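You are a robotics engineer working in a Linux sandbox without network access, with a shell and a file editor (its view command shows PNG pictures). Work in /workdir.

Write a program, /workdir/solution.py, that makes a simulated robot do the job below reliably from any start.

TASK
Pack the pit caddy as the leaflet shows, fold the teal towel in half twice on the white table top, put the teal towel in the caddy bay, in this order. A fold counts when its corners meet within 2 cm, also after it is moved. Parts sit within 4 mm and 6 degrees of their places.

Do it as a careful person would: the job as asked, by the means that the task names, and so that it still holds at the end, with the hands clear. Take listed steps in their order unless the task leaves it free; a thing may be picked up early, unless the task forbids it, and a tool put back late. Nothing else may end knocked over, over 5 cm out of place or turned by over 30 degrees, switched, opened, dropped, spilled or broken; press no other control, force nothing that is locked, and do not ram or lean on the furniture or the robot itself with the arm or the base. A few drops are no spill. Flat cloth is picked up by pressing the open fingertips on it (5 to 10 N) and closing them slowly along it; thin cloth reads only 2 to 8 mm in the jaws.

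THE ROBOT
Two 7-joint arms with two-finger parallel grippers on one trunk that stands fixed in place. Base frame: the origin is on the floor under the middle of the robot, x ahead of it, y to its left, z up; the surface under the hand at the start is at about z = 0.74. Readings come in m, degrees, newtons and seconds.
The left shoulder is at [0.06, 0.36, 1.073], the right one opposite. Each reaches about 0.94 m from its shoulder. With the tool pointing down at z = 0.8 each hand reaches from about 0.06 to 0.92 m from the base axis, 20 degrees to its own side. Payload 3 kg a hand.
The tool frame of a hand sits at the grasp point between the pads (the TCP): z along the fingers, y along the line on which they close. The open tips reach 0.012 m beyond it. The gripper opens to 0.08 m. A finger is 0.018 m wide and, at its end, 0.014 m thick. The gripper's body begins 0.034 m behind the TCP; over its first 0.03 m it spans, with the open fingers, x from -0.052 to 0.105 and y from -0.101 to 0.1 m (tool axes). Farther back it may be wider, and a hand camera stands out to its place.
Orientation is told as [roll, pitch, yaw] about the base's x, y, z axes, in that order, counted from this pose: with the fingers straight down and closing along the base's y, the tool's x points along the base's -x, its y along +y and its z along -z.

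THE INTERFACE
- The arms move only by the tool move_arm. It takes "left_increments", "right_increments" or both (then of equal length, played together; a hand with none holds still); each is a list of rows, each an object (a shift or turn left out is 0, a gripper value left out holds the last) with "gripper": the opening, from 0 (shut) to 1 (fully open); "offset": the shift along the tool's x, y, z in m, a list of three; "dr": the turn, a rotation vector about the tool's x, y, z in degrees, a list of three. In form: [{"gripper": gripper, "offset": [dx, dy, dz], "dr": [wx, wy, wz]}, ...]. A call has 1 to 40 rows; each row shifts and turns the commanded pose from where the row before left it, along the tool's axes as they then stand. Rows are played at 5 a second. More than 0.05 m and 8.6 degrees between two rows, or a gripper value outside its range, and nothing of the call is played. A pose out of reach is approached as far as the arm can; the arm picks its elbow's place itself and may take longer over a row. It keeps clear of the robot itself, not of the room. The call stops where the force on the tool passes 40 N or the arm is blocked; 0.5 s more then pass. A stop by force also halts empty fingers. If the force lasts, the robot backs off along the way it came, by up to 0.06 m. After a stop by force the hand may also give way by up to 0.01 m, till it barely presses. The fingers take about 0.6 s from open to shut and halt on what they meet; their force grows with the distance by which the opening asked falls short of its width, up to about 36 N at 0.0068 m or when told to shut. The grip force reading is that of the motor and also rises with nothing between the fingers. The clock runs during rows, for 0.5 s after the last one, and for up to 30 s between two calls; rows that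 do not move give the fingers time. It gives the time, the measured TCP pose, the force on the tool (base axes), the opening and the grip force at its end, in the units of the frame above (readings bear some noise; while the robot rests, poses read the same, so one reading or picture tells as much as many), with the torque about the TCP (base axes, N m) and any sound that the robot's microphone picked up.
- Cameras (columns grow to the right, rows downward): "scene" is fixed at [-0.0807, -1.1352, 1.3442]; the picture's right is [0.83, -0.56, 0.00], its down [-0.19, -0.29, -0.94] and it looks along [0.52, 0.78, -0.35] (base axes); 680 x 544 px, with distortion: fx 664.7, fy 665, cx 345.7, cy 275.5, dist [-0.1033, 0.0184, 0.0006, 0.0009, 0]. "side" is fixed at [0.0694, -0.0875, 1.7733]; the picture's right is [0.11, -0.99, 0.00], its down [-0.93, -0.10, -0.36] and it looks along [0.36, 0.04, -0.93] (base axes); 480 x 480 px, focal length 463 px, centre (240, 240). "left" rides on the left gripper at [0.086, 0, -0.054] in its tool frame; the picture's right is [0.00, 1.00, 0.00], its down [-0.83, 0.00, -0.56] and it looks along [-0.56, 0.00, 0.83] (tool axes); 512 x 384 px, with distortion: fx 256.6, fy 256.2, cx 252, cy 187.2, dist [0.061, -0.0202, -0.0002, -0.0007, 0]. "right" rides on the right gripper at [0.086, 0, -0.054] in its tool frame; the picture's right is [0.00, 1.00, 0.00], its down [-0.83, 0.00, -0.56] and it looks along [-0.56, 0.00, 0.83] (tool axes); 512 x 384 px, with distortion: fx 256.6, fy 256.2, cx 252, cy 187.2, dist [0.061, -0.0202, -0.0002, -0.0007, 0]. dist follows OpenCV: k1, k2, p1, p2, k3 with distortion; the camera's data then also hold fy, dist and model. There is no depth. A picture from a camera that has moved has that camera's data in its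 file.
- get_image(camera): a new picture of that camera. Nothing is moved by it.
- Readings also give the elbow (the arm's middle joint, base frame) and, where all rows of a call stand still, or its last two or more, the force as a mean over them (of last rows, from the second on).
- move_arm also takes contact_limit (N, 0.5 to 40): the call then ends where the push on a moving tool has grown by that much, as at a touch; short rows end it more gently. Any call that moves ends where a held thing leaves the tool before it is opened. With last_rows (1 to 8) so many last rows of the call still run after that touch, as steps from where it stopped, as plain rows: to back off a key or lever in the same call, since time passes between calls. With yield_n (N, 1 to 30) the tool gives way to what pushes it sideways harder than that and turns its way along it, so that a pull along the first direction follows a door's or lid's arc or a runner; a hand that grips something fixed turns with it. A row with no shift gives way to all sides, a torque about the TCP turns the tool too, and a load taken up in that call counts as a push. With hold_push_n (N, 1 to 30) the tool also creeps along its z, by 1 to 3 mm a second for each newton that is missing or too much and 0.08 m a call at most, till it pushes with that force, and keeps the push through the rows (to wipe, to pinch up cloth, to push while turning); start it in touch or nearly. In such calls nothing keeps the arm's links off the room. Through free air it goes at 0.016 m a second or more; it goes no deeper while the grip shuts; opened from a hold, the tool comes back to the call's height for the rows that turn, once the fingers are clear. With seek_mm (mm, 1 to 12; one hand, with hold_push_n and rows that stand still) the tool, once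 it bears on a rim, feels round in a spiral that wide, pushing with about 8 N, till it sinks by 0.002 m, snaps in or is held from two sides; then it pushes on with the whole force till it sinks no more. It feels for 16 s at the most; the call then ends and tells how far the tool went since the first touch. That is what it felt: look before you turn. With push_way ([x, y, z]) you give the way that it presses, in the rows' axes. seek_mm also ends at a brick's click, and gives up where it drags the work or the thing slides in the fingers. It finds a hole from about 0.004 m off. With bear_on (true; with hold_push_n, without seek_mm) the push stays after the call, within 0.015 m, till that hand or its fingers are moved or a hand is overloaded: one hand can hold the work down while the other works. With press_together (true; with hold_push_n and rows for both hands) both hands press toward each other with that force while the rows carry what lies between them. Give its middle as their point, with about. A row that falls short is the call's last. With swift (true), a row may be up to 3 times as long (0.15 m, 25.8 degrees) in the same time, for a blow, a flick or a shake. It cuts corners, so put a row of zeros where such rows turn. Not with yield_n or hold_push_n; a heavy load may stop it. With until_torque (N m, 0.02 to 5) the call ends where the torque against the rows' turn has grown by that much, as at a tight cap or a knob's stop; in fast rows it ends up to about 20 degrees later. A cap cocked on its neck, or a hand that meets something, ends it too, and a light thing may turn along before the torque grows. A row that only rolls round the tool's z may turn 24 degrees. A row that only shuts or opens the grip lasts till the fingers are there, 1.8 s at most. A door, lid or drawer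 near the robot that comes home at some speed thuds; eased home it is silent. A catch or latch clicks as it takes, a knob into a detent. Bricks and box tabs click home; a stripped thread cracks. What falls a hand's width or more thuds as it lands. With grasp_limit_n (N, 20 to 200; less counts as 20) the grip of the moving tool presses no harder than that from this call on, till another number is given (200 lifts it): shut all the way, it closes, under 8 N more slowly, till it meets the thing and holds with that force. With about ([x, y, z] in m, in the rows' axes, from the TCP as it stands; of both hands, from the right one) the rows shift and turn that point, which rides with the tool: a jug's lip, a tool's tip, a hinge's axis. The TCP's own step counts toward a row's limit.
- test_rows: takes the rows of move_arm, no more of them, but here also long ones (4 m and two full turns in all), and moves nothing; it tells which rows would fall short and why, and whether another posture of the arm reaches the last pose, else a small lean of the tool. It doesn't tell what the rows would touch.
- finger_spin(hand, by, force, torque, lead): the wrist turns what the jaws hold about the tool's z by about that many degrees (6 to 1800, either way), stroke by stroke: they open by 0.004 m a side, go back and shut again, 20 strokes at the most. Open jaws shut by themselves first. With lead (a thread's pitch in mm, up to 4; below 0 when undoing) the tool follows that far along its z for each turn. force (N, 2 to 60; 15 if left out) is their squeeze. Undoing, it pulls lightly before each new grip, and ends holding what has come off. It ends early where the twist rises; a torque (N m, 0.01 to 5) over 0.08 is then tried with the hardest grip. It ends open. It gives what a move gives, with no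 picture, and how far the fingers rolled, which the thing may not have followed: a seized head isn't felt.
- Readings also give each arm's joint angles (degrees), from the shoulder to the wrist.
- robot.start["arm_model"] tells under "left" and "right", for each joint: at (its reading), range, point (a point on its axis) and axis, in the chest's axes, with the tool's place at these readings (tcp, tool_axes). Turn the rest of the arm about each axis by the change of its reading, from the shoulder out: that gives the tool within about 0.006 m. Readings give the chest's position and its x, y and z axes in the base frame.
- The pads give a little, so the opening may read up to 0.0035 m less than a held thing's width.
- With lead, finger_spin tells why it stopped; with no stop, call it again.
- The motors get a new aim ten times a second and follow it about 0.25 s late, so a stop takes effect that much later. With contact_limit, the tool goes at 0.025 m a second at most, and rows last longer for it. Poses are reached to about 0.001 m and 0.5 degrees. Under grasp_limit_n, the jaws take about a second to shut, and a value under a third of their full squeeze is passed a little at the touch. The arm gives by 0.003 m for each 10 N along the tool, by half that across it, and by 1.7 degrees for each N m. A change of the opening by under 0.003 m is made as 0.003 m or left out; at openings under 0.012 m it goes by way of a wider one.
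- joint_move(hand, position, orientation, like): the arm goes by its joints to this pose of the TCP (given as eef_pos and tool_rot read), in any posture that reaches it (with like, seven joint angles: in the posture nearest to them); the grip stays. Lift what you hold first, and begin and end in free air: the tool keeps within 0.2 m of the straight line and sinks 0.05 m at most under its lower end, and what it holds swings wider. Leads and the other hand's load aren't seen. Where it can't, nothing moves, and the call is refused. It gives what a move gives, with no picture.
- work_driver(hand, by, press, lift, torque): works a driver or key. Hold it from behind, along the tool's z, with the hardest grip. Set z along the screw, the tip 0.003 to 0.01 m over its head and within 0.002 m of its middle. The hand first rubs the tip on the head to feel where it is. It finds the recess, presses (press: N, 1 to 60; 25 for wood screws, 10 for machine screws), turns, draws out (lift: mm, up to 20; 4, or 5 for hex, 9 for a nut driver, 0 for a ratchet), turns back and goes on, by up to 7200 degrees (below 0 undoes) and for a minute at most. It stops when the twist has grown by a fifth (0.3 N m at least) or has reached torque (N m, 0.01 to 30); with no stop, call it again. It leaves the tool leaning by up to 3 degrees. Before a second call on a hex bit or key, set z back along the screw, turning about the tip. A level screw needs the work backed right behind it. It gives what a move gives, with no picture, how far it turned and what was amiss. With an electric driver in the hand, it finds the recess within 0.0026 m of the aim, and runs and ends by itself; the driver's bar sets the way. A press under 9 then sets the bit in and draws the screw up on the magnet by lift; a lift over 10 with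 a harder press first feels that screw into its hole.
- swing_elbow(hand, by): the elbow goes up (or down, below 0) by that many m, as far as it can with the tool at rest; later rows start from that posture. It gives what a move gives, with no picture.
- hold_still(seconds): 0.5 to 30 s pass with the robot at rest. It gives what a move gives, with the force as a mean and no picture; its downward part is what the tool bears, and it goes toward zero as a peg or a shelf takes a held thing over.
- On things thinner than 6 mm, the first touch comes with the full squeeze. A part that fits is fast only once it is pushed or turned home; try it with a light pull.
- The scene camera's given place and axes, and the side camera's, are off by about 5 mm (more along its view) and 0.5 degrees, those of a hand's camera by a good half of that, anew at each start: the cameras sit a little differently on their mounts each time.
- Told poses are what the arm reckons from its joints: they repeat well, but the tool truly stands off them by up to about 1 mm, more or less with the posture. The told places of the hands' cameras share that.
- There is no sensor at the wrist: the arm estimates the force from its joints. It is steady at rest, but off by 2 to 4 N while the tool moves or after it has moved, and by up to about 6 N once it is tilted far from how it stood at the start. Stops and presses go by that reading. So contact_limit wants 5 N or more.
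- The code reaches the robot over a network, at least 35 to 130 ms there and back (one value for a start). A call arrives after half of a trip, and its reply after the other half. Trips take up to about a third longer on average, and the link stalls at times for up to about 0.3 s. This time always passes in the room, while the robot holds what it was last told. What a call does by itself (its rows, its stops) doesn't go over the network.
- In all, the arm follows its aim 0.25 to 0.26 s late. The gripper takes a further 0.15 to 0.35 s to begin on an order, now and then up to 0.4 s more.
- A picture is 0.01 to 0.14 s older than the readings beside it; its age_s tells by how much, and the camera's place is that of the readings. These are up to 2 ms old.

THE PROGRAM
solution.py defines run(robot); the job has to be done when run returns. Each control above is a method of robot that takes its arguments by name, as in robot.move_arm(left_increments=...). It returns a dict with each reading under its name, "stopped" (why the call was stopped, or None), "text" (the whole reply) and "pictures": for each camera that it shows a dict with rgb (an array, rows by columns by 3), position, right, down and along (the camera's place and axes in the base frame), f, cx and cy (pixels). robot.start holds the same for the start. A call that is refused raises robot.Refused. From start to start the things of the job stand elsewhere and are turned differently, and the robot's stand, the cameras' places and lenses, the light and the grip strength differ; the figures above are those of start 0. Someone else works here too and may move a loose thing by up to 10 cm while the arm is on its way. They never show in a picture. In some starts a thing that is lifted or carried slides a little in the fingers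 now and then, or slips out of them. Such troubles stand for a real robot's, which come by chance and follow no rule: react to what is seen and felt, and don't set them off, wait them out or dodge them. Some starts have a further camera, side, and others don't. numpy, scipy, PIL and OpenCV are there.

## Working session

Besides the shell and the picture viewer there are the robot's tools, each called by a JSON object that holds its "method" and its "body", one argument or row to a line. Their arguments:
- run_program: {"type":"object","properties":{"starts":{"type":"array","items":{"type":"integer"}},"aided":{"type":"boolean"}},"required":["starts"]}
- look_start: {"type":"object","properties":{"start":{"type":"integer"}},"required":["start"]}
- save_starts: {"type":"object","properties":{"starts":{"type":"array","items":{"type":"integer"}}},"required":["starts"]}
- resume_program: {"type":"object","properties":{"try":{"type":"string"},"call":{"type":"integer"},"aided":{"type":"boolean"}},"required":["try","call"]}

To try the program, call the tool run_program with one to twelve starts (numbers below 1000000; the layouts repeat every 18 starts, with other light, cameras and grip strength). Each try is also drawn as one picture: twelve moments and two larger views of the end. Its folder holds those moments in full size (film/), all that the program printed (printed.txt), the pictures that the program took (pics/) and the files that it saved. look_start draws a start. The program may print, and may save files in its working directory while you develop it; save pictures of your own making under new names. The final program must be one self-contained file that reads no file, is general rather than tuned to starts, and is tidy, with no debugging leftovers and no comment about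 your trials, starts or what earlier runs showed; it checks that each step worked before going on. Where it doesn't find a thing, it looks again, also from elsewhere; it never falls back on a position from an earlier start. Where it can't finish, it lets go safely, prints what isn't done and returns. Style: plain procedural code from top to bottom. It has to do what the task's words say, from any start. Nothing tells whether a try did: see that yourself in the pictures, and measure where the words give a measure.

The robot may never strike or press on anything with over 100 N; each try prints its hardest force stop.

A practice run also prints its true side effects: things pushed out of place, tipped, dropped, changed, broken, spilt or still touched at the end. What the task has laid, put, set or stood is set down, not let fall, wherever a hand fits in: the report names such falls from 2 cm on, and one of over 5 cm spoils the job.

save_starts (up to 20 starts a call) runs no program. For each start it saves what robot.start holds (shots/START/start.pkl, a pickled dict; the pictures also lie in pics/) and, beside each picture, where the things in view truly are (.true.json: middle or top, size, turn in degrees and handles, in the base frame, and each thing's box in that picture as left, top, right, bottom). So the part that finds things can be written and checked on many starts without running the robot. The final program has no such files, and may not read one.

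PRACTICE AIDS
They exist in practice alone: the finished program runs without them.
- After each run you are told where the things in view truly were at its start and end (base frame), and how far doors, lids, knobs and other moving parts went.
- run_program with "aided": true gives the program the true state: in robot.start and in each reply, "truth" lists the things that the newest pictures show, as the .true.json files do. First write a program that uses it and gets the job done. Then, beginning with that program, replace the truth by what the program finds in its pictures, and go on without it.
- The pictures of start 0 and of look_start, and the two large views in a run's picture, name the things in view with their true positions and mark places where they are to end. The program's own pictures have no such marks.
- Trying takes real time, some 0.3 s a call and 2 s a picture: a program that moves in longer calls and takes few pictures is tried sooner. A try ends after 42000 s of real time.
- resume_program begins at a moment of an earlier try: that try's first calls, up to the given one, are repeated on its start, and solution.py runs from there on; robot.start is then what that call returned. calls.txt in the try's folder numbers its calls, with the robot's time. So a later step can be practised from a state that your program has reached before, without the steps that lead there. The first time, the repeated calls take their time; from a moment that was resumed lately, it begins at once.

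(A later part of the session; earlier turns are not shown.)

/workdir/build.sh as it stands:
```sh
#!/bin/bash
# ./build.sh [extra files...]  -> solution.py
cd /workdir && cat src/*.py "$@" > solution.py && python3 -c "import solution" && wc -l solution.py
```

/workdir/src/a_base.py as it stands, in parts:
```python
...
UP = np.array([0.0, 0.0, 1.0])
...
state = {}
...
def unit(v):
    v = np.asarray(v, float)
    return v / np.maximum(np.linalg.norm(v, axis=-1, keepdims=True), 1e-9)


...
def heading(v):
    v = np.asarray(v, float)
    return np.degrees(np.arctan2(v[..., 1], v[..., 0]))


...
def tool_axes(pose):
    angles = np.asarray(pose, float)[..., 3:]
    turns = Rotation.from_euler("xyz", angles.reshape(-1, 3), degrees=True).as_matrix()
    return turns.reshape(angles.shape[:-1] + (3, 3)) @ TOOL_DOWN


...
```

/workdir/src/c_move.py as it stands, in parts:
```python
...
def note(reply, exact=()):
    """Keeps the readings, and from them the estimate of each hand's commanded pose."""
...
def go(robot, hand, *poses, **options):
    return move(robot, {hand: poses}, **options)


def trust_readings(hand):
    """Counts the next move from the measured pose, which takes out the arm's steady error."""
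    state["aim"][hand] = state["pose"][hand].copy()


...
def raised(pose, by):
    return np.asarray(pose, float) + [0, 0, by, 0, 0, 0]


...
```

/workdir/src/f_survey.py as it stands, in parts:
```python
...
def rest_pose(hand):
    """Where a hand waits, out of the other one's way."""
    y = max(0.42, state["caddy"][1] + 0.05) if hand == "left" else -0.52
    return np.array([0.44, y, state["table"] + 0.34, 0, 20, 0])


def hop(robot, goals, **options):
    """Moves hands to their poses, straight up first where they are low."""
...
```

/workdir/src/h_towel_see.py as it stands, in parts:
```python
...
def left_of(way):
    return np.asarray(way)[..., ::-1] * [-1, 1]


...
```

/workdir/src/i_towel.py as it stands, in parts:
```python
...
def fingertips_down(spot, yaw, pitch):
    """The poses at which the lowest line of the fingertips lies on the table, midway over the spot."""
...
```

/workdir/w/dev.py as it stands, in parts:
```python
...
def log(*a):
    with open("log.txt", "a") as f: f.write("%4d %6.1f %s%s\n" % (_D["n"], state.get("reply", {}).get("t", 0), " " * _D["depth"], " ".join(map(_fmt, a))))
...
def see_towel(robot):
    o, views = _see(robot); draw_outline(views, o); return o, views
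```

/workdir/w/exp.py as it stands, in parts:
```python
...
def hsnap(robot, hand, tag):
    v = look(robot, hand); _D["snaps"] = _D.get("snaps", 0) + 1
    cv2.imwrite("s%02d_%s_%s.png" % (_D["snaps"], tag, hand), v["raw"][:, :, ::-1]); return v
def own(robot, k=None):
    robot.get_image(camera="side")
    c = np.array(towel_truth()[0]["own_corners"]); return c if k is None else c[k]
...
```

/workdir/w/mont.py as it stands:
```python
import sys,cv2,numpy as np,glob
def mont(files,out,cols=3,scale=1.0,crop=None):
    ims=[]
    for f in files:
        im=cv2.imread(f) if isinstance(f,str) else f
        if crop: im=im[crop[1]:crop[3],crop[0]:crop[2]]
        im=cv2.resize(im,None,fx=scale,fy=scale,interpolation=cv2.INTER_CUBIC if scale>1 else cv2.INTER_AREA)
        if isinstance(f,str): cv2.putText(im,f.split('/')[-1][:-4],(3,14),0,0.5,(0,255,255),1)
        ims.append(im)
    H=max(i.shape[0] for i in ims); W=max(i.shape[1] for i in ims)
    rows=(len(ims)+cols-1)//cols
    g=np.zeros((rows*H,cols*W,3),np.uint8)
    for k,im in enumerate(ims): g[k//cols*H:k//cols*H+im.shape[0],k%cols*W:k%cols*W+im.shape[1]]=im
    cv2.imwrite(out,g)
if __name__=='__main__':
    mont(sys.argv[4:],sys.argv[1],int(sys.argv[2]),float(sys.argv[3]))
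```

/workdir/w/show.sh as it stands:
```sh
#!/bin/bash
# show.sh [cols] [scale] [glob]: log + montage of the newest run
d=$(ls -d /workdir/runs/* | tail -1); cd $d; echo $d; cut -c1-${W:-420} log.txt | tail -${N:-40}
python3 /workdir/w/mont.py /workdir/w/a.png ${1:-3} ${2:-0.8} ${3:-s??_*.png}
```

View /workdir/w/a.png

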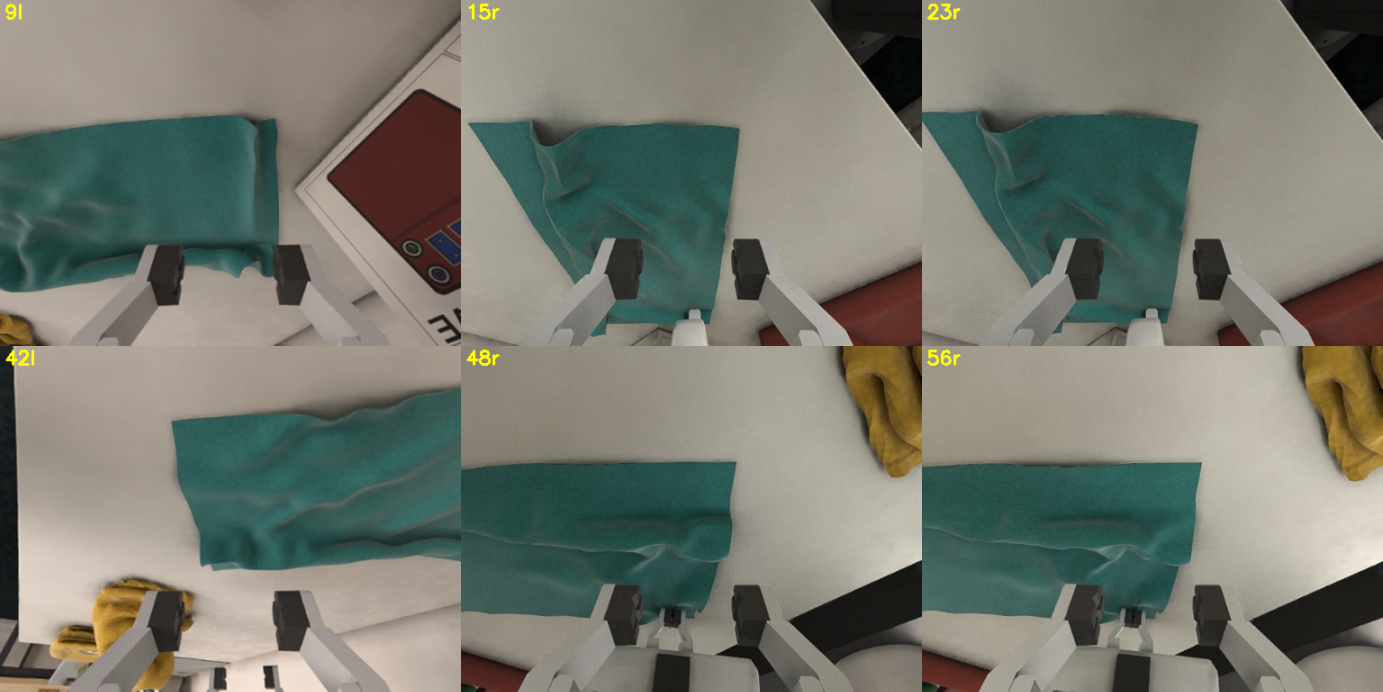

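```bash
cd /workdir && cat > w/e1.py <<'EOF'
CKPT = 0
V = [dict(), dict(w=0.06), dict(pitch=-15), dict(twist=20), dict(), dict(push=10), dict(pitch=30), dict(inset=0.035), dict(), dict(timed=1)]
def trial(robot, hand, k, w=0.04, pitch=0, twist=0, push=6, inset=0.017, timed=0):
    c = own(robot)[:, :2]; a = unit(c[2] - c[1]); b = left_of(a) * np.sign(left_of(a) @ (c[0] - c[1])) * (1 if k == 1 else -1)
    spot = c[k] + inset * unit(a + b) + a * (w + 0.014) / 2
    yaw = heading(a) - 90 + 180
    pose = fingertips_down(spot, yaw, pitch * (1 if k == 0 else 1)); down = (-UP @ tool_axes(pose))
    go(robot, hand, raised(state["aim"][hand], 0.04), raised(pose, 0.04), opening=w); trust_readings(hand); go(robot, hand, raised(pose, 0.005))
    n = int(round(w / 0.004))
    rows = [{"gripper": w / 0.08 * (1 - (i + 1) / n), "dr": (down * twist / 4 * (i < 4)).tolist(), "offset": [0.0002 * timed * (-1) ** i, 0, 0]} for i in range(n)]
    r = robot.move_arm(right_increments=[{}] * 3 + rows + [{}], hold_push_n=push, push_way=down.tolist(), grasp_limit_n=200)
    note(r, exact=[hand]); res = state["width"][hand], state["pose"][hand][2], str(r["stopped"])[40:90]
    hsnap(robot, hand, "p%d" % k)
    out = tool_axes(state["pose"][hand]).T @ np.r_[-a, 0]
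    r = robot.move_arm(right_increments=[{"gripper": g / 0.08, "offset": (out * 0.003).tolist()} for g in np.linspace(0.01, w + 0.005, 6)], hold_push_n=5, push_way=down.tolist()); note(r, exact=[hand])
    return res
def experiment(robot):
    hop(robot, {"left": rest_pose("left")})
    for v in V:
        for k in (0, 1):
            log("RES", k, v, trial(robot, "right", k, **v))
    see_towel(robot)
EOF
./build.sh w/dev.py w/exp.py w/e1.py
```

```text
1915 solution.py
```

{"method": "resume_program", "body": {
  "try": "025_start0",
  "call": 360,
  "aided": true
}}

```text
start 0: the program ran to its end; ended at 752 s after 131 calls; force stops 7, the hardest at 76 N; side effects: none; picture: runs/032_start0/film.png
truly, at the start (base frame, m): white dish wheel middle [0.401, -0.104, 0.752], turned -163.0 degrees; white dish wheel middle [0.381, -0.009, 0.752], turned -73.0 degrees; white dish wheel middle [0.522, -0.069, 0.752], turned 60.0 degrees; white dish wheel middle [0.614, -0.023, 0.752], turned -75.0 degrees; red oil bottle middle [0.305, -0.12, 0.784], turned 99.0 degrees; yellow oil bottle middle [0.663, 0.083, 0.784], turned 179.0 degrees; green oil bottle middle [0.4, -0.232, 0.784], turned -148.0 degrees; purple oil bottle middle [0.53, -0.155, 0.784], turned -168.0 degrees; short race pack middle [0.52, -0.224, 0.788], turned -136.0 degrees; short race pack middle [0.629, -0.112, 0.788], turned -123.0 degrees; teal towel middle [0.697, -0.257, 0.759], its own corners [[0.663, -0.213, 0.744], [0.61, -0.301, 0.741], [0.785, -0.3, 0.741], [0.756, -0.135, 0.741]], 24% lying open; white table top top [0.6, -0.25, 0.74], turned -90.0 degrees; caddy bay top [0.408, 0.18, 0.744], turned -90.0 degrees; leaflet middle [0.795, 0.13, 0.873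], turned -88.0 degrees; pit caddy middle [0.46, 0.18, 0.799], turned -90.0 degrees; yellow club t-shirt middle [0.475, -0.608, 0.776], its own corners (two of the hem, then the upper outer ends) [[0.396, -0.607, 0.742], [0.468, -0.597, 0.742], [0.522, -0.7, 0.741], [0.42, -0.525, 0.741]], the middle of its top edge [0.556, -0.62, 0.745], 19% lying open
truly, at the end (base frame, m): white dish wheel middle [0.554, 0.269, 0.831], turned 177.0 degrees; white dish wheel middle [0.554, 0.268, 0.756], turned -114.0 degrees; white dish wheel middle [0.553, 0.269, 0.806], turned -73.0 degrees; white dish wheel middle [0.554, 0.268, 0.781], turned 116.0 degrees; red oil bottle middle [0.528, 0.209, 0.788], turned 39.0 degrees; yellow oil bottle middle [0.58, 0.209, 0.788], turned 119.0 degrees; green oil bottle middle [0.528, 0.079, 0.788], turned -116.0 degrees; purple oil bottle middle [0.58, 0.079, 0.788], turned 163.0 degrees; short race pack middle [0.554, 0.122, 0.792], turned 90.0 degrees; short race pack middle [0.554, 0.165, 0.792], turned -90.0 degrees; teal towel middle [0.476, -0.305, 0.743], its own corners [[0.393, -0.522, 0.741], [0.249, -0.35, 0.743], [0.535, -0.078, 0.741], [0.628, -0.28, 0.754]], 91% lying open; white table top top [0.6, -0.25, 0.74], turned -90.0 degrees; caddy bay top [0.408, 0.18, 0.744], turned -90.0 degrees; yellow club t-shirt middle [0.475, -0.608, 0.776], its own corners (two of the hem, then the upper outer ends) [[0.396, -0.607, 0.742], [0.468, -0.597, 0.742], [0.522, -0.7, 0.741], [0.42, -0.525, 0.741]], the middle of its top edge [0.556, -0.62, 0.745], 19% lying open; pit caddy middle [0.46, 0.18, 0.799], turned -90.0 degrees
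```

```bash
cd /workdir && N=900 W=200 w/show.sh 6 0.55 | grep -E "RES|STOP|TEXT|Error"
```

```text
   7  529.2 RES 0 {} [0, 0.7537, ]
  11  533.6 STOP stopped in row 14 (right hand): the force on the tool passed its limit at 58 N (the readings are from after the stop); the commanded pose is now the measured one [] [r, [ 0.3912 -0.24
  13  543.3 RES 1 {} [0, 0.7541, e on the tool passed its limit at 58 N (the readin]
  19  553.8 RES 0 {w:0.06} [0.0032, 0.7571, ]
  25  564.6 RES 1 {w:0.06} [0.0026, 0.7544, ]
  31  581.2 RES 0 {pitch:-15} [0.0064, 0.7557, ]
  37  590.5 RES 1 {pitch:-15} [0.0022, 0.7559, ]
  43  599.2 RES 0 {twist:20} [0.0016, 0.754, ]
  49  612.4 RES 1 {twist:20} [0.0026, 0.7538, ]
  55  626.2 RES 0 {} [0.0026, 0.7542, ]
  59  629.5 STOP stopped in row 4 (right hand): the force on the tool passed its limit at 52 N (the readings are from after the stop); the commanded pose is now the measured one [] [r, [ 0.3544 -0.270
  61  633.1 RES 1 {} [0.0349, 0.7544,  on the tool passed its limit at 52 N (the reading]
  65  636.2 STOP stopped in row 4 (right hand): the force on the tool passed its limit at 60 N (the readings are from after the stop); the commanded pose is now the measured one [] [r, [ 0.4552 -0.435
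  67  639.4 RES 0 {push:10} [0.0365, 0.7544,  on the tool passed its limit at 60 N (the reading]
  71  642.6 STOP stopped in row 4 (right hand): the force on the tool passed its limit at 76 N (the readings are from after the stop); the commanded pose is now the measured one [] [r, [ 0.3394 -0.283
  73  646.4 RES 1 {push:10} [0.0333, 0.7552,  on the tool passed its limit at 76 N (the reading]
  79  658.2 TEXT right hand out of reach, approached as far as the arm can: row 6 (row 6: joint 6 at its end (1 is at the shoulder); short by 0.002 m and 0.0 degrees)
  79  660.1 RES 0 {pitch:30} [0.0022, 0.7563, ]
  85  674.2 RES 1 {pitch:30} [0.0029, 0.7568, ]
  89  677.4 STOP stopped in row 7 (right hand): the force on the tool passed its limit at 55 N (the readings are from after the stop); the commanded pose is now the measured one [] [r, [ 0.4332 -0.438
  91  682.3 RES 0 {inset:0.035} [0.023, 0.7538,  on the tool passed its limit at 55 N (the reading]
  97  696.0 RES 1 {inset:0.035} [0.0026, 0.7538, ]
 103  711.2 RES 0 {} [0.0026, 0.7543, ]
 107  714.3 STOP stopped in row 4 (right hand): the force on the tool passed its limit at 74 N (the readings are from after the stop); the commanded pose is now the measured one [] [r, [ 0.3022 -0.315
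 109  718.2 RES 1 {} [0.0346, 0.754,  on the tool passed its limit at 74 N (the reading]
 115  734.8 RES 0 {timed:1} [0.0022, 0.7538, ]
 119  738.0 STOP stopped in row 4 (right hand): the force on the tool passed its limit at 74 N (the readings are from after the stop); the commanded pose is now the measured one [] [r, [ 0.2935 -0.324
 121  742.0 RES 1 {timed:1} [0.0349, 0.7559,  on the tool passed its limit at 74 N (the reading]
 122  742.0 TEXT right hand out of reach, approached as far as the arm can: row 2 (row 2: joint 4 at its end (1 is at the shoulder); short by 0.037 m and 0.0 degrees)
 124  744.8 TEXT right hand out of reach, approached as far as the arm can: row 2 (row 2: joint 4 at its end (1 is at the shoulder); short by 0.019 m and 0.0 degrees)
 126  747.6 TEXT right hand out of reach, approached as far as the arm can: row 2 (row 2: joint 4 at its end (1 is at the shoulder); short by 0.019 m and 0.0 degrees)
 127  748.6 TEXT right hand out of reach, approached as far as the arm can: row 1 (row 1: joint 4 at its end (1 is at the shoulder); short by 0.036 m and 0.0 degrees)
```

View /workdir/w/a.png

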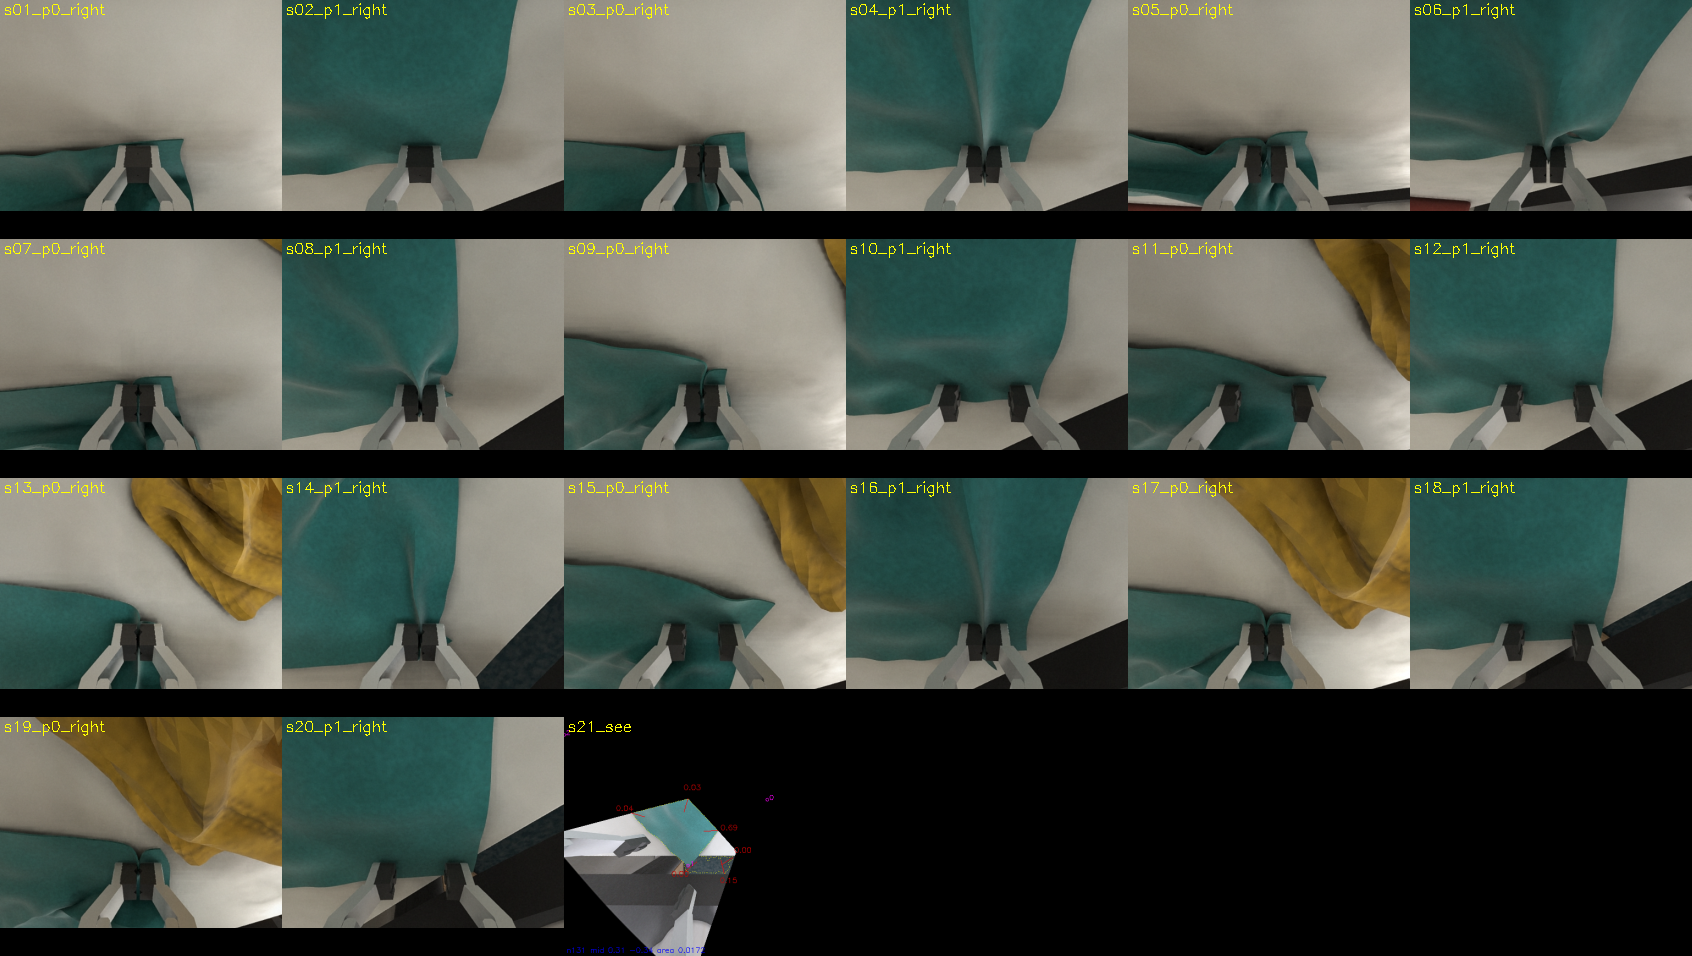

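```bash
cd /workdir && wc -l src/*.py w/*.py && cat build.sh
```

```text
    78 src/a_base.py
   201 src/b_cam.py
   171 src/c_move.py
   100 src/d_world.py
   274 src/e_find.py
   109 src/f_survey.py
   340 src/g_pack.py
   146 src/h_towel_see.py
   271 src/i_towel.py
    11 src/y_run.py
    99 w/aided1.py
    16 w/armfit.py
    29 w/cam.py
   104 w/dev.py
    22 w/e1.py
    88 w/exp.py
    17 w/exp_arm.py
    40 w/lib.py
    16 w/mont.py
    49 w/padfit.py
  1203 w/sol_prev.py
    23 w/t1.py
    10 w/t2.py
    23 w/t3.py
     8 w/t4.py
    21 w/t5.py
    19 w/t6.py
     7 w/t7.py
     6 w/tr.py
     8 w/truth.py
  3509 total
#!/bin/bash
# ./build.sh [extra files...]  -> solution.py
cd /workdir && cat src/*.py "$@" > solution.py && python3 -c "import solution" && wc -l solution.py
```

```bash
cd /workdir && cat src/a_base.py src/b_cam.py src/c_move.py
```

```text
"""Pack the pit caddy, fold the teal towel twice and lay it in the caddy's bay.

Lengths are in metres and angles in degrees, in the robot's base frame. A pose is
[x, y, z, roll, pitch, yaw]. Heights of things are counted from the table top.
"""
from collections import Counter

import cv2
import numpy as np
from scipy import ndimage
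from scipy.spatial import cKDTree
from scipy.spatial.transform import Rotation

HANDS = ("left", "right")
UP = np.array([0.0, 0.0, 1.0])
TOOL_DOWN = np.diag([-1.0, 1.0, -1.0])

state = {}


class Unfinished(Exception):
    """Tells which step of the job could not be done."""


# ---------------------------------------------------------------- geometry

def unit(v):
    v = np.asarray(v, float)
    return v / np.maximum(np.linalg.norm(v, axis=-1, keepdims=True), 1e-9)


def wrap(angle, period=360.0):
    return (angle + period / 2) % period - period / 2


def heading(v):
    v = np.asarray(v, float)
    return np.degrees(np.arctan2(v[..., 1], v[..., 0]))


def direction(angle):
    return np.stack([np.cos(np.radians(angle)), np.sin(np.radians(angle))], -1)


def length(v):
    return np.linalg.norm(v, axis=-1)


def dot(a, b):
    return np.sum(a * b, axis=-1)


def turn(yaw, pitch=0.0, roll=0.0):
    return Rotation.from_euler("xyz", [roll, pitch, yaw], degrees=True).as_matrix()


def tool_axes(pose):
    angles = np.asarray(pose, float)[..., 3:]
    turns = Rotation.from_euler("xyz", angles.reshape(-1, 3), degrees=True).as_matrix()
    return turns.reshape(angles.shape[:-1] + (3, 3)) @ TOOL_DOWN


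def pose_from(position, axes):
    return np.r_[position, Rotation.from_matrix(axes @ TOOL_DOWN).as_euler("xyz", degrees=True)]


def segment(a, b, count):
    return np.linspace(np.asarray(a, float), np.asarray(b, float), count)


def arc(radius, height, first=0.0, last=360.0, count=40):
    angles = np.radians(np.linspace(first, last, count, endpoint=last - first < 360))
    return np.c_[radius * np.cos(angles), radius * np.sin(angles), np.full(count, height)]


def lattice(*ranges):
    """All combinations of the given values, one to a row."""
    return np.stack(np.meshgrid(*ranges, indexing="ij"), -1).reshape(-1, len(ranges))


# ---------------------------------------------------------------- cameras

def make_view(picture, mount=None):
    """A picture with its camera; mount corrects the told place of a hand's camera."""
    axes = unit([picture["right"], picture["down"], picture["along"]])
    view = {"at": np.array(picture["position"], float), "axes": axes, "raw": picture["rgb"],
            "focal": np.array([picture["f"], picture.get("fy", picture["f"])], float),
            "centre": np.array([picture["cx"], picture["cy"]], float),
            "dist": np.array(picture.get("dist", np.zeros(5)), float), "maps": {}}
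    if mount is not None:
        view.update(remounted(view, mount))
    rgb = picture["rgb"].astype(np.float32)
    some = rgb[::4, ::4].reshape(-1, 3)
    pale = some[np.ptp(some, axis=1) < 0.36 * some.max(axis=1)]
    pale = pale[pale.sum(axis=1) >= np.percentile(pale.sum(axis=1), 50)]
    view["rgb"] = rgb / np.maximum(np.median(pale, axis=0), 1.0)
    return view


def remounted(view, mount):
    """The camera shifted and turned along its own axes."""
    twist = Rotation.from_rotvec(mount[3:], degrees=True).as_matrix()
    return {**view, "at": view["at"] + mount[:3] @ view["axes"], "axes": twist.T @ view["axes"]}


def project(view, points):
    local = (np.asarray(points, float) - view["at"]) @ view["axes"].T
    flat = local[..., :2] / np.maximum(local[..., 2:], 1e-3)
    flat = np.clip(flat, -1.5, 1.5)
    x, y = flat[..., 0], flat[..., 1]
    k1, k2, p1, p2, k3 = view["dist"]
    r2 = x * x + y * y
    gain = 1 + r2 * (k1 + r2 * (k2 + r2 * k3))
    bent = np.stack([x * gain + 2 * p1 * x * y + p2 * (r2 + 2 * x * x),
                     y * gain + 2 * p2 * x * y + p1 * (r2 + 2 * y * y)], -1)
    return bent * view["focal"] + view["centre"]


def sight_lines(view, pixels):
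    pixels = np.asarray(pixels, float)
    flat = ((pixels - view["centre"]) / view["focal"]).reshape(-1, 1, 2)
    flat = cv2.undistortPoints(flat, np.eye(3), view["dist"]).reshape(-1, 2)
    return unit(np.c_[flat, np.ones(len(flat))] @ view["axes"]).reshape(pixels.shape[:-1] + (3,))


def on_level(view, pixels, z):
    lines = sight_lines(view, pixels)
    return view["at"] + lines * (z - view["at"][2]) / np.minimum(lines[..., 2:], -0.05)


def sample(image, pixels):
    """Picture values between pixels; NaN outside the picture."""
    return ndimage.map_coordinates(image, [pixels[..., 1], pixels[..., 0]], order=1, cval=np.nan)


def ramp(value, low, high):
    return np.clip((value - low) / (high - low), 0.0, 1.0)


HUES = {"red": (0, 20), "yellow": (45, 17), "green": (130, 27), "teal": (176, 23),
        "blue": (220, 20), "purple": (272, 28)}


def layer(view, name):
    """How much each pixel looks like a colour, 'dark' or 'pale'; NaN where the fingers are."""
    maps, rgb = view["maps"], view["rgb"]
    if name in maps:
        return maps[name]
    if "hsv" not in maps:
        maps["hsv"] = cv2.cvtColor(cv2.GaussianBlur(rgb, (0, 0), 0.7), cv2.COLOR_RGB2HSV)
    hue, saturation, value = np.moveaxis(maps["hsv"], -1, 0)
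    if name == "bright":
        result = rgb.mean(axis=2)
    elif name == "pale":
        result = rgb.min(axis=2)
    elif name == "strong":
        result = rgb.max(axis=2)
    elif name == "ruddy":
        result = rgb[..., 0] - rgb[..., 1]
    elif name == "white":
        result = ramp(value, 0.3, 0.45) * ramp(saturation, 0.38, 0.24)
    elif name == "dark":
        result = ramp(value, 0.42, 0.25) * ramp(saturation * value, 0.14, 0.08)
    else:
        middle, spread = HUES[name]
        result = (ramp(np.abs(wrap(hue - middle)), spread * 1.3, spread * 0.8)
                  * ramp(saturation, 0.15, 0.28) * ramp(saturation * value, 0.03, 0.07))
    if "hidden" in view:
        result = np.where(view["hidden"], np.nan, result)
    maps[name] = result.astype(np.float32)
    return maps[name]


def fit_outline(views, outline, guess, leeway, reaches=(6, 4, 3, 2, 2)):
    """Fits a shape's parameters to the edges in the pictures.

    outline(parameters, view) lists the shape's edges as (pixels, a pixel on the side where
    the layer is higher, layer name, least step). Leeway is how far each parameter is expected
    to be off. Returns the parameters and the share of the visible outline that was met.
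    """
    guess, leeway = np.array(guess, float), np.array(leeway, float)
    free = np.flatnonzero(leeway > 0)
    values, share = guess.copy(), 0.0

    def traced(parameters):
        return np.vstack([edge[0] for view in views for edge in outline(parameters, view)])

    for reach in reaches:
        steps = np.arange(-reach - 1, reach + 1.01, 0.25)
        normals, offsets, strengths = [], [], []
        for view in views:
            for pixels, high_side, name, least in outline(values, view):
                normal = unit(np.gradient(pixels, axis=0))[:, ::-1] * [1, -1]
                normal *= np.sign(np.sum((high_side - pixels) * normal, axis=1, keepdims=True))
                profile = sample(layer(view, name), pixels[:, None] + steps[:, None] * normal[:, None])
                rise = profile[:, 8:] - profile[:, :-8]
                seen = np.isfinite(rise).all(axis=1)
                rise = np.nan_to_num(rise)
                peak = rise.max(axis=1, keepdims=True)
                near = np.abs(steps[4:-4] - steps[4:-4][rise.argmax(axis=1)][:, None]) <= 1.5
                weight = np.maximum(rise - 0.6 * peak, 0) * near + 1e-9
                normals.append(normal)
                offsets.append(weight @ steps[4:-4] / weight.sum(axis=1))
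                strengths.append(np.where(seen & np.isfinite(least), peak[:, 0] / least, np.nan))
        normals, offsets, strengths = map(np.concatenate, (normals, offsets, strengths))
        found = np.nan_to_num(strengths) >= 1
        if found.sum() < 8:
            return values, 0.0
        here = traced(values)
        slopes = np.stack([np.sum((traced(values + 0.01 * leeway * (np.arange(len(guess)) == k))
                                   - here) * normals, axis=1) / 0.01 for k in free], axis=1)
        drift = (values - guess)[free] / leeway[free]
        change = np.zeros(len(free))
        for tolerance in np.geomspace(reach, 0.6, 6):
            weight = found / (1 + ((offsets - slopes @ change) / tolerance) ** 2) ** 2
            change = np.linalg.solve(slopes.T * weight @ slopes + np.eye(len(free)),
                                     slopes.T * weight @ offsets - drift)
        values[free] += change * leeway[free]
        met = found & (np.abs(offsets - slopes @ change) < 1.2)
        share = met.sum() / max(np.isfinite(strengths).sum(), min(0.25 * len(met), 24))
    return values, share


# Edges of a finger's dark pad with the gripper open: from, to, and the way to the lighter side.
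PAD_EDGES = (([0.0087, 0.043, 0.00926], [0.0087, 0.048, 0.00926], [0, 0, 1]),
             ([-0.00795, 0.043, -0.0062], [-0.00795, 0.047, -0.0062], [-1, 0, 0]),
             ([0.0087, 0.0493, 0.008], [0.0087, 0.0493, -0.0045], [0, 1, 0]),
             ([0.005, 0.0479, -0.0062], [-0.007, 0.0479, -0.0062], [0, 1, 0]),
             ([-0.0077, 0.0395, -0.0045], [-0.0077, 0.0395, -0.001], [0, -1, 0]))


def find_mount(view, pose):
    """Where a hand's camera really sits, from where it sees the open fingers' pads."""
    axes = tool_axes(pose)
    edges = [(pose[:3] + segment(a, b, 10) * [1, side, 1] @ axes.T, axes @ np.multiply(way, [1, side, 1]) / 1000)
             for side in (-1, 1) for a, b, way in PAD_EDGES]
    points = np.vstack([line for line, _ in edges])
    ways = np.vstack([np.tile(way, (10, 1)) for _, way in edges])
    across = np.arange(-0.008, 0.0081, 0.001)
    shifts = lattice(across, across, np.arange(-0.012, 0.0121, 0.0015))
    moved = points - (shifts @ view["axes"])[:, None]
    level = np.log(layer(view, "bright") + 0.05)
    steps = sample(level, project(view, moved + ways)) - sample(level, project(view, moved - ways))
    best = shifts[np.nanmean(np.clip(steps, -0.7, 0.7), axis=1).argmax()]

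    def outline(mount, _):
        camera = remounted(view, mount)
        return [(project(camera, line), project(camera, line + way), "bright", 0.08) for line, way in edges]

    return fit_outline([view], outline, np.r_[best, 0, 0, 0], [0.003, 0.003, 0.004, 0, 0, 0.4])


def finger_mask(view, pose, width):
    """The pixels that a hand's own fingers cover."""
    mask = np.zeros(view["raw"].shape[:2], np.uint8)
    for side in (-1, 1):
        for block in (lattice([-0.01, 0.01], [-0.001, 0.016], [-0.008, 0.012]),
                      np.vstack([lattice([-0.011, 0.011], [0.005, 0.018], [-0.006]),
                                 lattice([-0.012, 0.012], [0.0, 0.028], [-0.03])]),
                      lattice([-0.012, 0.012], [-0.001, 0.028], [-0.05, -0.026])):
            corners = pose[:3] + (block + [0, width / 2, 0]) * [1, side, 1] @ tool_axes(pose).T
            cv2.fillConvexPoly(mask, cv2.convexHull(np.int32(project(view, corners))), 1)
    return mask > 0


def covered(view, clouds):
    """The view with the things that these clouds outline blanked out."""
    mask = np.uint8(view["hidden"])
    for cloud in clouds:
        cv2.fillConvexPoly(mask, cv2.convexHull(np.int32(project(view, cloud))), 1)
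    return {**view, "hidden": mask > 0, "maps": {}}


def look(robot, hand):
    """A new view from a hand's camera."""
    view = make_view(robot.get_image(camera=hand)["pictures"][hand], state["mount"].get(hand))
    view["pose"] = state["pose"][hand].copy()
    view["hidden"] = finger_mask(view, view["pose"], state["width"][hand])
    return view


# ---------------------------------------------------------------- moving

def note(reply, exact=()):
    """Keeps the readings, and from them the estimate of each hand's commanded pose."""
    state["reply"] = reply
    for hand in HANDS:
        pose = np.array(list(reply[hand + "_eef_pos"]) + list(reply[hand + "_tool_rot"]), float)
        aim = state["aim"].get(hand, pose)
        pose[3:] = aim[3:] + wrap(pose[3:] - aim[3:])
        error = pose - aim
        near = np.linalg.norm(error[:3]) < 0.002 and np.abs(error[3:]).max() < 0.8
        state["aim"][hand] = aim + error * (0.25 if near and hand not in exact else 1.0)
        state["pose"][hand] = pose
        state["width"][hand] = reply[hand + "_gripper_width"]


def rows_through(poses):
    """The rows that lead from the first pose through the others."""
    rows = []
    for a, b in zip(poses, poses[1:]):
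        axes = tool_axes(a)
        twist = Rotation.from_matrix(axes.T @ tool_axes(b)).as_rotvec(degrees=True)
        rows.append({"offset": (axes.T @ (b[:3] - a[:3])).tolist(), "dr": twist.tolist()})
    return rows


def fine_paths(ways, step, swing):
    """Each hand's waypoints cut into equally many steps, from its commanded pose on."""
    paths = {hand: [state["aim"][hand]] for hand in ways}
    for goals in zip(*ways.values()):
        gaps = [np.asarray(goal, float) - paths[hand][-1] for hand, goal in zip(ways, goals)]
        count = max(max(np.linalg.norm(gap[:3]) / step, np.hypot(abs(gap[3]) + abs(gap[5]), gap[4]) / swing)
                    for gap in gaps)
        for hand, goal in zip(ways, goals):
            paths[hand] += list(segment(paths[hand][-1], goal, max(int(np.ceil(count)), 1) + 1)[1:])
    return paths


def move(robot, ways, step=0.04, opening=None, **options):
    """Moves hands through their waypoints together; returns why it stopped, or None."""
    paths = fine_paths(ways, step, 7.5)
    for first in range(0, len(next(iter(paths.values()))) - 1, 40):
        rows = {}
        for hand, path in paths.items():
            rows[hand + "_increments"] = rows_through(path[first:first + 41])
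            if opening is not None:
                rows[hand + "_increments"][0]["gripper"] = float(np.clip(opening / 0.08, 0, 1))
            state["aim"][hand] = path[first:first + 41][-1]
        reply = robot.move_arm(**rows, **options)
        note(reply, exact=ways if reply["stopped"] or "hold_push_n" in options else ())
        for hand in ways:
            if SIDE[hand] * reply[hand + "_elbow"][1] > 0.46 and reply[hand + "_elbow"][2] < 1.33:
                note(robot.swing_elbow(hand=hand, by=0.1))
        if reply["stopped"] or "out of reach" in reply["text"]:
            return reply["stopped"] or "out of reach"
    return None


def go(robot, hand, *poses, **options):
    return move(robot, {hand: poses}, **options)


def trust_readings(hand):
    """Counts the next move from the measured pose, which takes out the arm's steady error."""
    state["aim"][hand] = state["pose"][hand].copy()


def set_jaws(robot, hand, opening, **options):
    note(robot.move_arm(**{hand + "_increments": [{"gripper": float(np.clip(opening / 0.08, 0, 1))}]}, **options))
    return state["width"][hand]


def in_reach(robot, ways):
    """Whether the arms can follow these waypoints from where they are."""
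    paths = fine_paths(ways, 1.0, 45.0)
    try:
        reply = robot.test_rows(**{hand + "_increments": rows_through(path) for hand, path in paths.items()})
    except robot.Refused:
        return False
    return "fall short" not in reply["text"]


def at_height(pose, height):
    return np.r_[pose[:2], state["table"] + height, pose[3:]]


def raised(pose, by):
    return np.asarray(pose, float) + [0, 0, by, 0, 0, 0]


SHOULDERS = {"left": np.array([0.06, 0.36, 1.073]), "right": np.array([0.06, -0.36, 1.073])}
SIDE = {"left": 1.0, "right": -1.0}


def wrist_yaw(hand, place, yaw):
    """The yaw as the wrist can reach it at this place, and how many degrees it has to spare."""
    middle = heading(np.asarray(place)[..., :2] - SHOULDERS[hand][:2]) - 45.0 * SIDE[hand]
    off = wrap(yaw - middle)
    return middle + off, 164.0 - np.abs(off)


def strain(hand, poses):
    """How awkward poses are for the arm, from 0 (easy) to 1 and more (not to be used)."""
    fingers = tool_axes(poses)[..., 2]
    wrist = poses[..., :3] - 0.207 * fingers - SHOULDERS[hand]
    stretch = length(wrist)
    bend = 10 + 100 * stretch - np.degrees(np.arcsin(dot(fingers[..., :2], unit(wrist[..., :2]))))
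    return np.max([0 * stretch, (stretch - 0.68) / 0.11, (0.42 - stretch) / 0.12, (40 - bend) / 20,
                   (60 - wrist_yaw(hand, poses, poses[..., 5])[1]) / 45], axis=0)


ARM_RADII = np.array([0.08, 0.08, 0.08, 0.08, 0.075, 0.06, 0.05, 0.035, 0.035, 0.025])


def arm_points(hand, poses):
    """Points along an arm whose elbow is up, from the elbow to the hand's camera."""
    across, along, fingers = np.moveaxis(tool_axes(poses), -1, 0)
    flange = poses[..., :3] - 0.207 * fingers - SHOULDERS[hand]
    wrist = flange - 0.088 * unit(flange - dot(flange, fingers)[..., None] * fingers)
    reach, line = length(wrist)[..., None], unit(wrist)
    out = (0.327 ** 2 - 0.393 ** 2 + reach ** 2) / (2 * reach)
    elbow = out * line + np.sqrt(np.maximum(0.327 ** 2 - out ** 2, 0)) * unit(UP - line[..., 2:] * line)
    palm = flange + 0.13 * fingers
    points = [*np.linspace(elbow, wrist, 5), flange, flange + 0.07 * fingers,
              palm + 0.07 * along, palm - 0.07 * along, palm + 0.09 * across]
    return np.stack(points, -2) + SHOULDERS[hand]


def effort(ways):
    """The worst strain along the hands' ways, to which the arms' nearness to each other counts."""
    worst = [strain(hand, poses) for hand, poses in ways.items()]
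    if len(ways) == 2:
        left, right = (arm_points(hand, ways[hand]) for hand in HANDS)
        gaps = length(left[..., None, :] - right[..., None, :, :]) - ARM_RADII - ARM_RADII[:, None]
        worst.append((0.09 - gaps.min(axis=(-2, -1))) / 0.08)
    return np.max(worst, axis=(0, -1))


def hand_blocks(opening):
    """The hand as boxes in its tool frame: low corners and high corners."""
    half = opening / 2
    blocks = [([-0.020, -0.102, -0.055], [0.020, 0.102, -0.034]),
              ([-0.030, -0.103, -0.125], [0.030, 0.103, -0.055]),
              ([-0.052, -0.030, -0.090], [-0.030, 0.030, -0.050]),
              ([0.072, -0.016, -0.082], [0.108, 0.016, -0.043]),
              ([0.030, -0.007, -0.105], [0.060, 0.007, -0.079]),
              ([0.060, -0.007, -0.090], [0.080, 0.007, -0.069]),
              ([-0.060, -0.090, -0.170], [0.060, 0.090, -0.125]),
              ([-0.075, -0.075, -0.290], [0.075, 0.075, -0.170])]
    for thick, top, bottom in ((0.015, -0.008, 0.012), (0.019, -0.014, -0.008), (0.023, -0.02, -0.014),
                               (0.027, -0.034, -0.02)):
        blocks.append(([-0.010, half, top], [0.010, half + thick, bottom]))
        blocks.append(([-0.010, -half - thick, top], [0.010, -half, bottom]))
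    return np.array(blocks, np.float32).transpose(1, 0, 2)


def clearance(pose, opening, cloud):
    """The least distance from the hand at this pose to the cloud's points; 0 at the table or a wall."""
    axes = tool_axes(pose)
    low, high = hand_blocks(opening)
    middles, sizes = pose[:3] + (low + high) / 2 @ axes.T, (high - low) / 2 @ np.abs(axes.T)
    if (middles - sizes)[:, 2].min() < state["table"] + 0.001 or ((middles + sizes)[:, :2] > state["walls"]).any():
        return 0.0
    local = ((cloud - pose[:3]) @ axes).astype(np.float32)
    local = local[(np.abs(local[:, :2]).max(axis=1) < 0.14) & (local[:, 2] < 0.045)]
    if not len(local):
        return 0.03
    outside = np.maximum(np.maximum(low - local[:, None], local[:, None] - high), 0)
    return min(0.03, float(np.sqrt((outside ** 2).sum(axis=2).min())))
```

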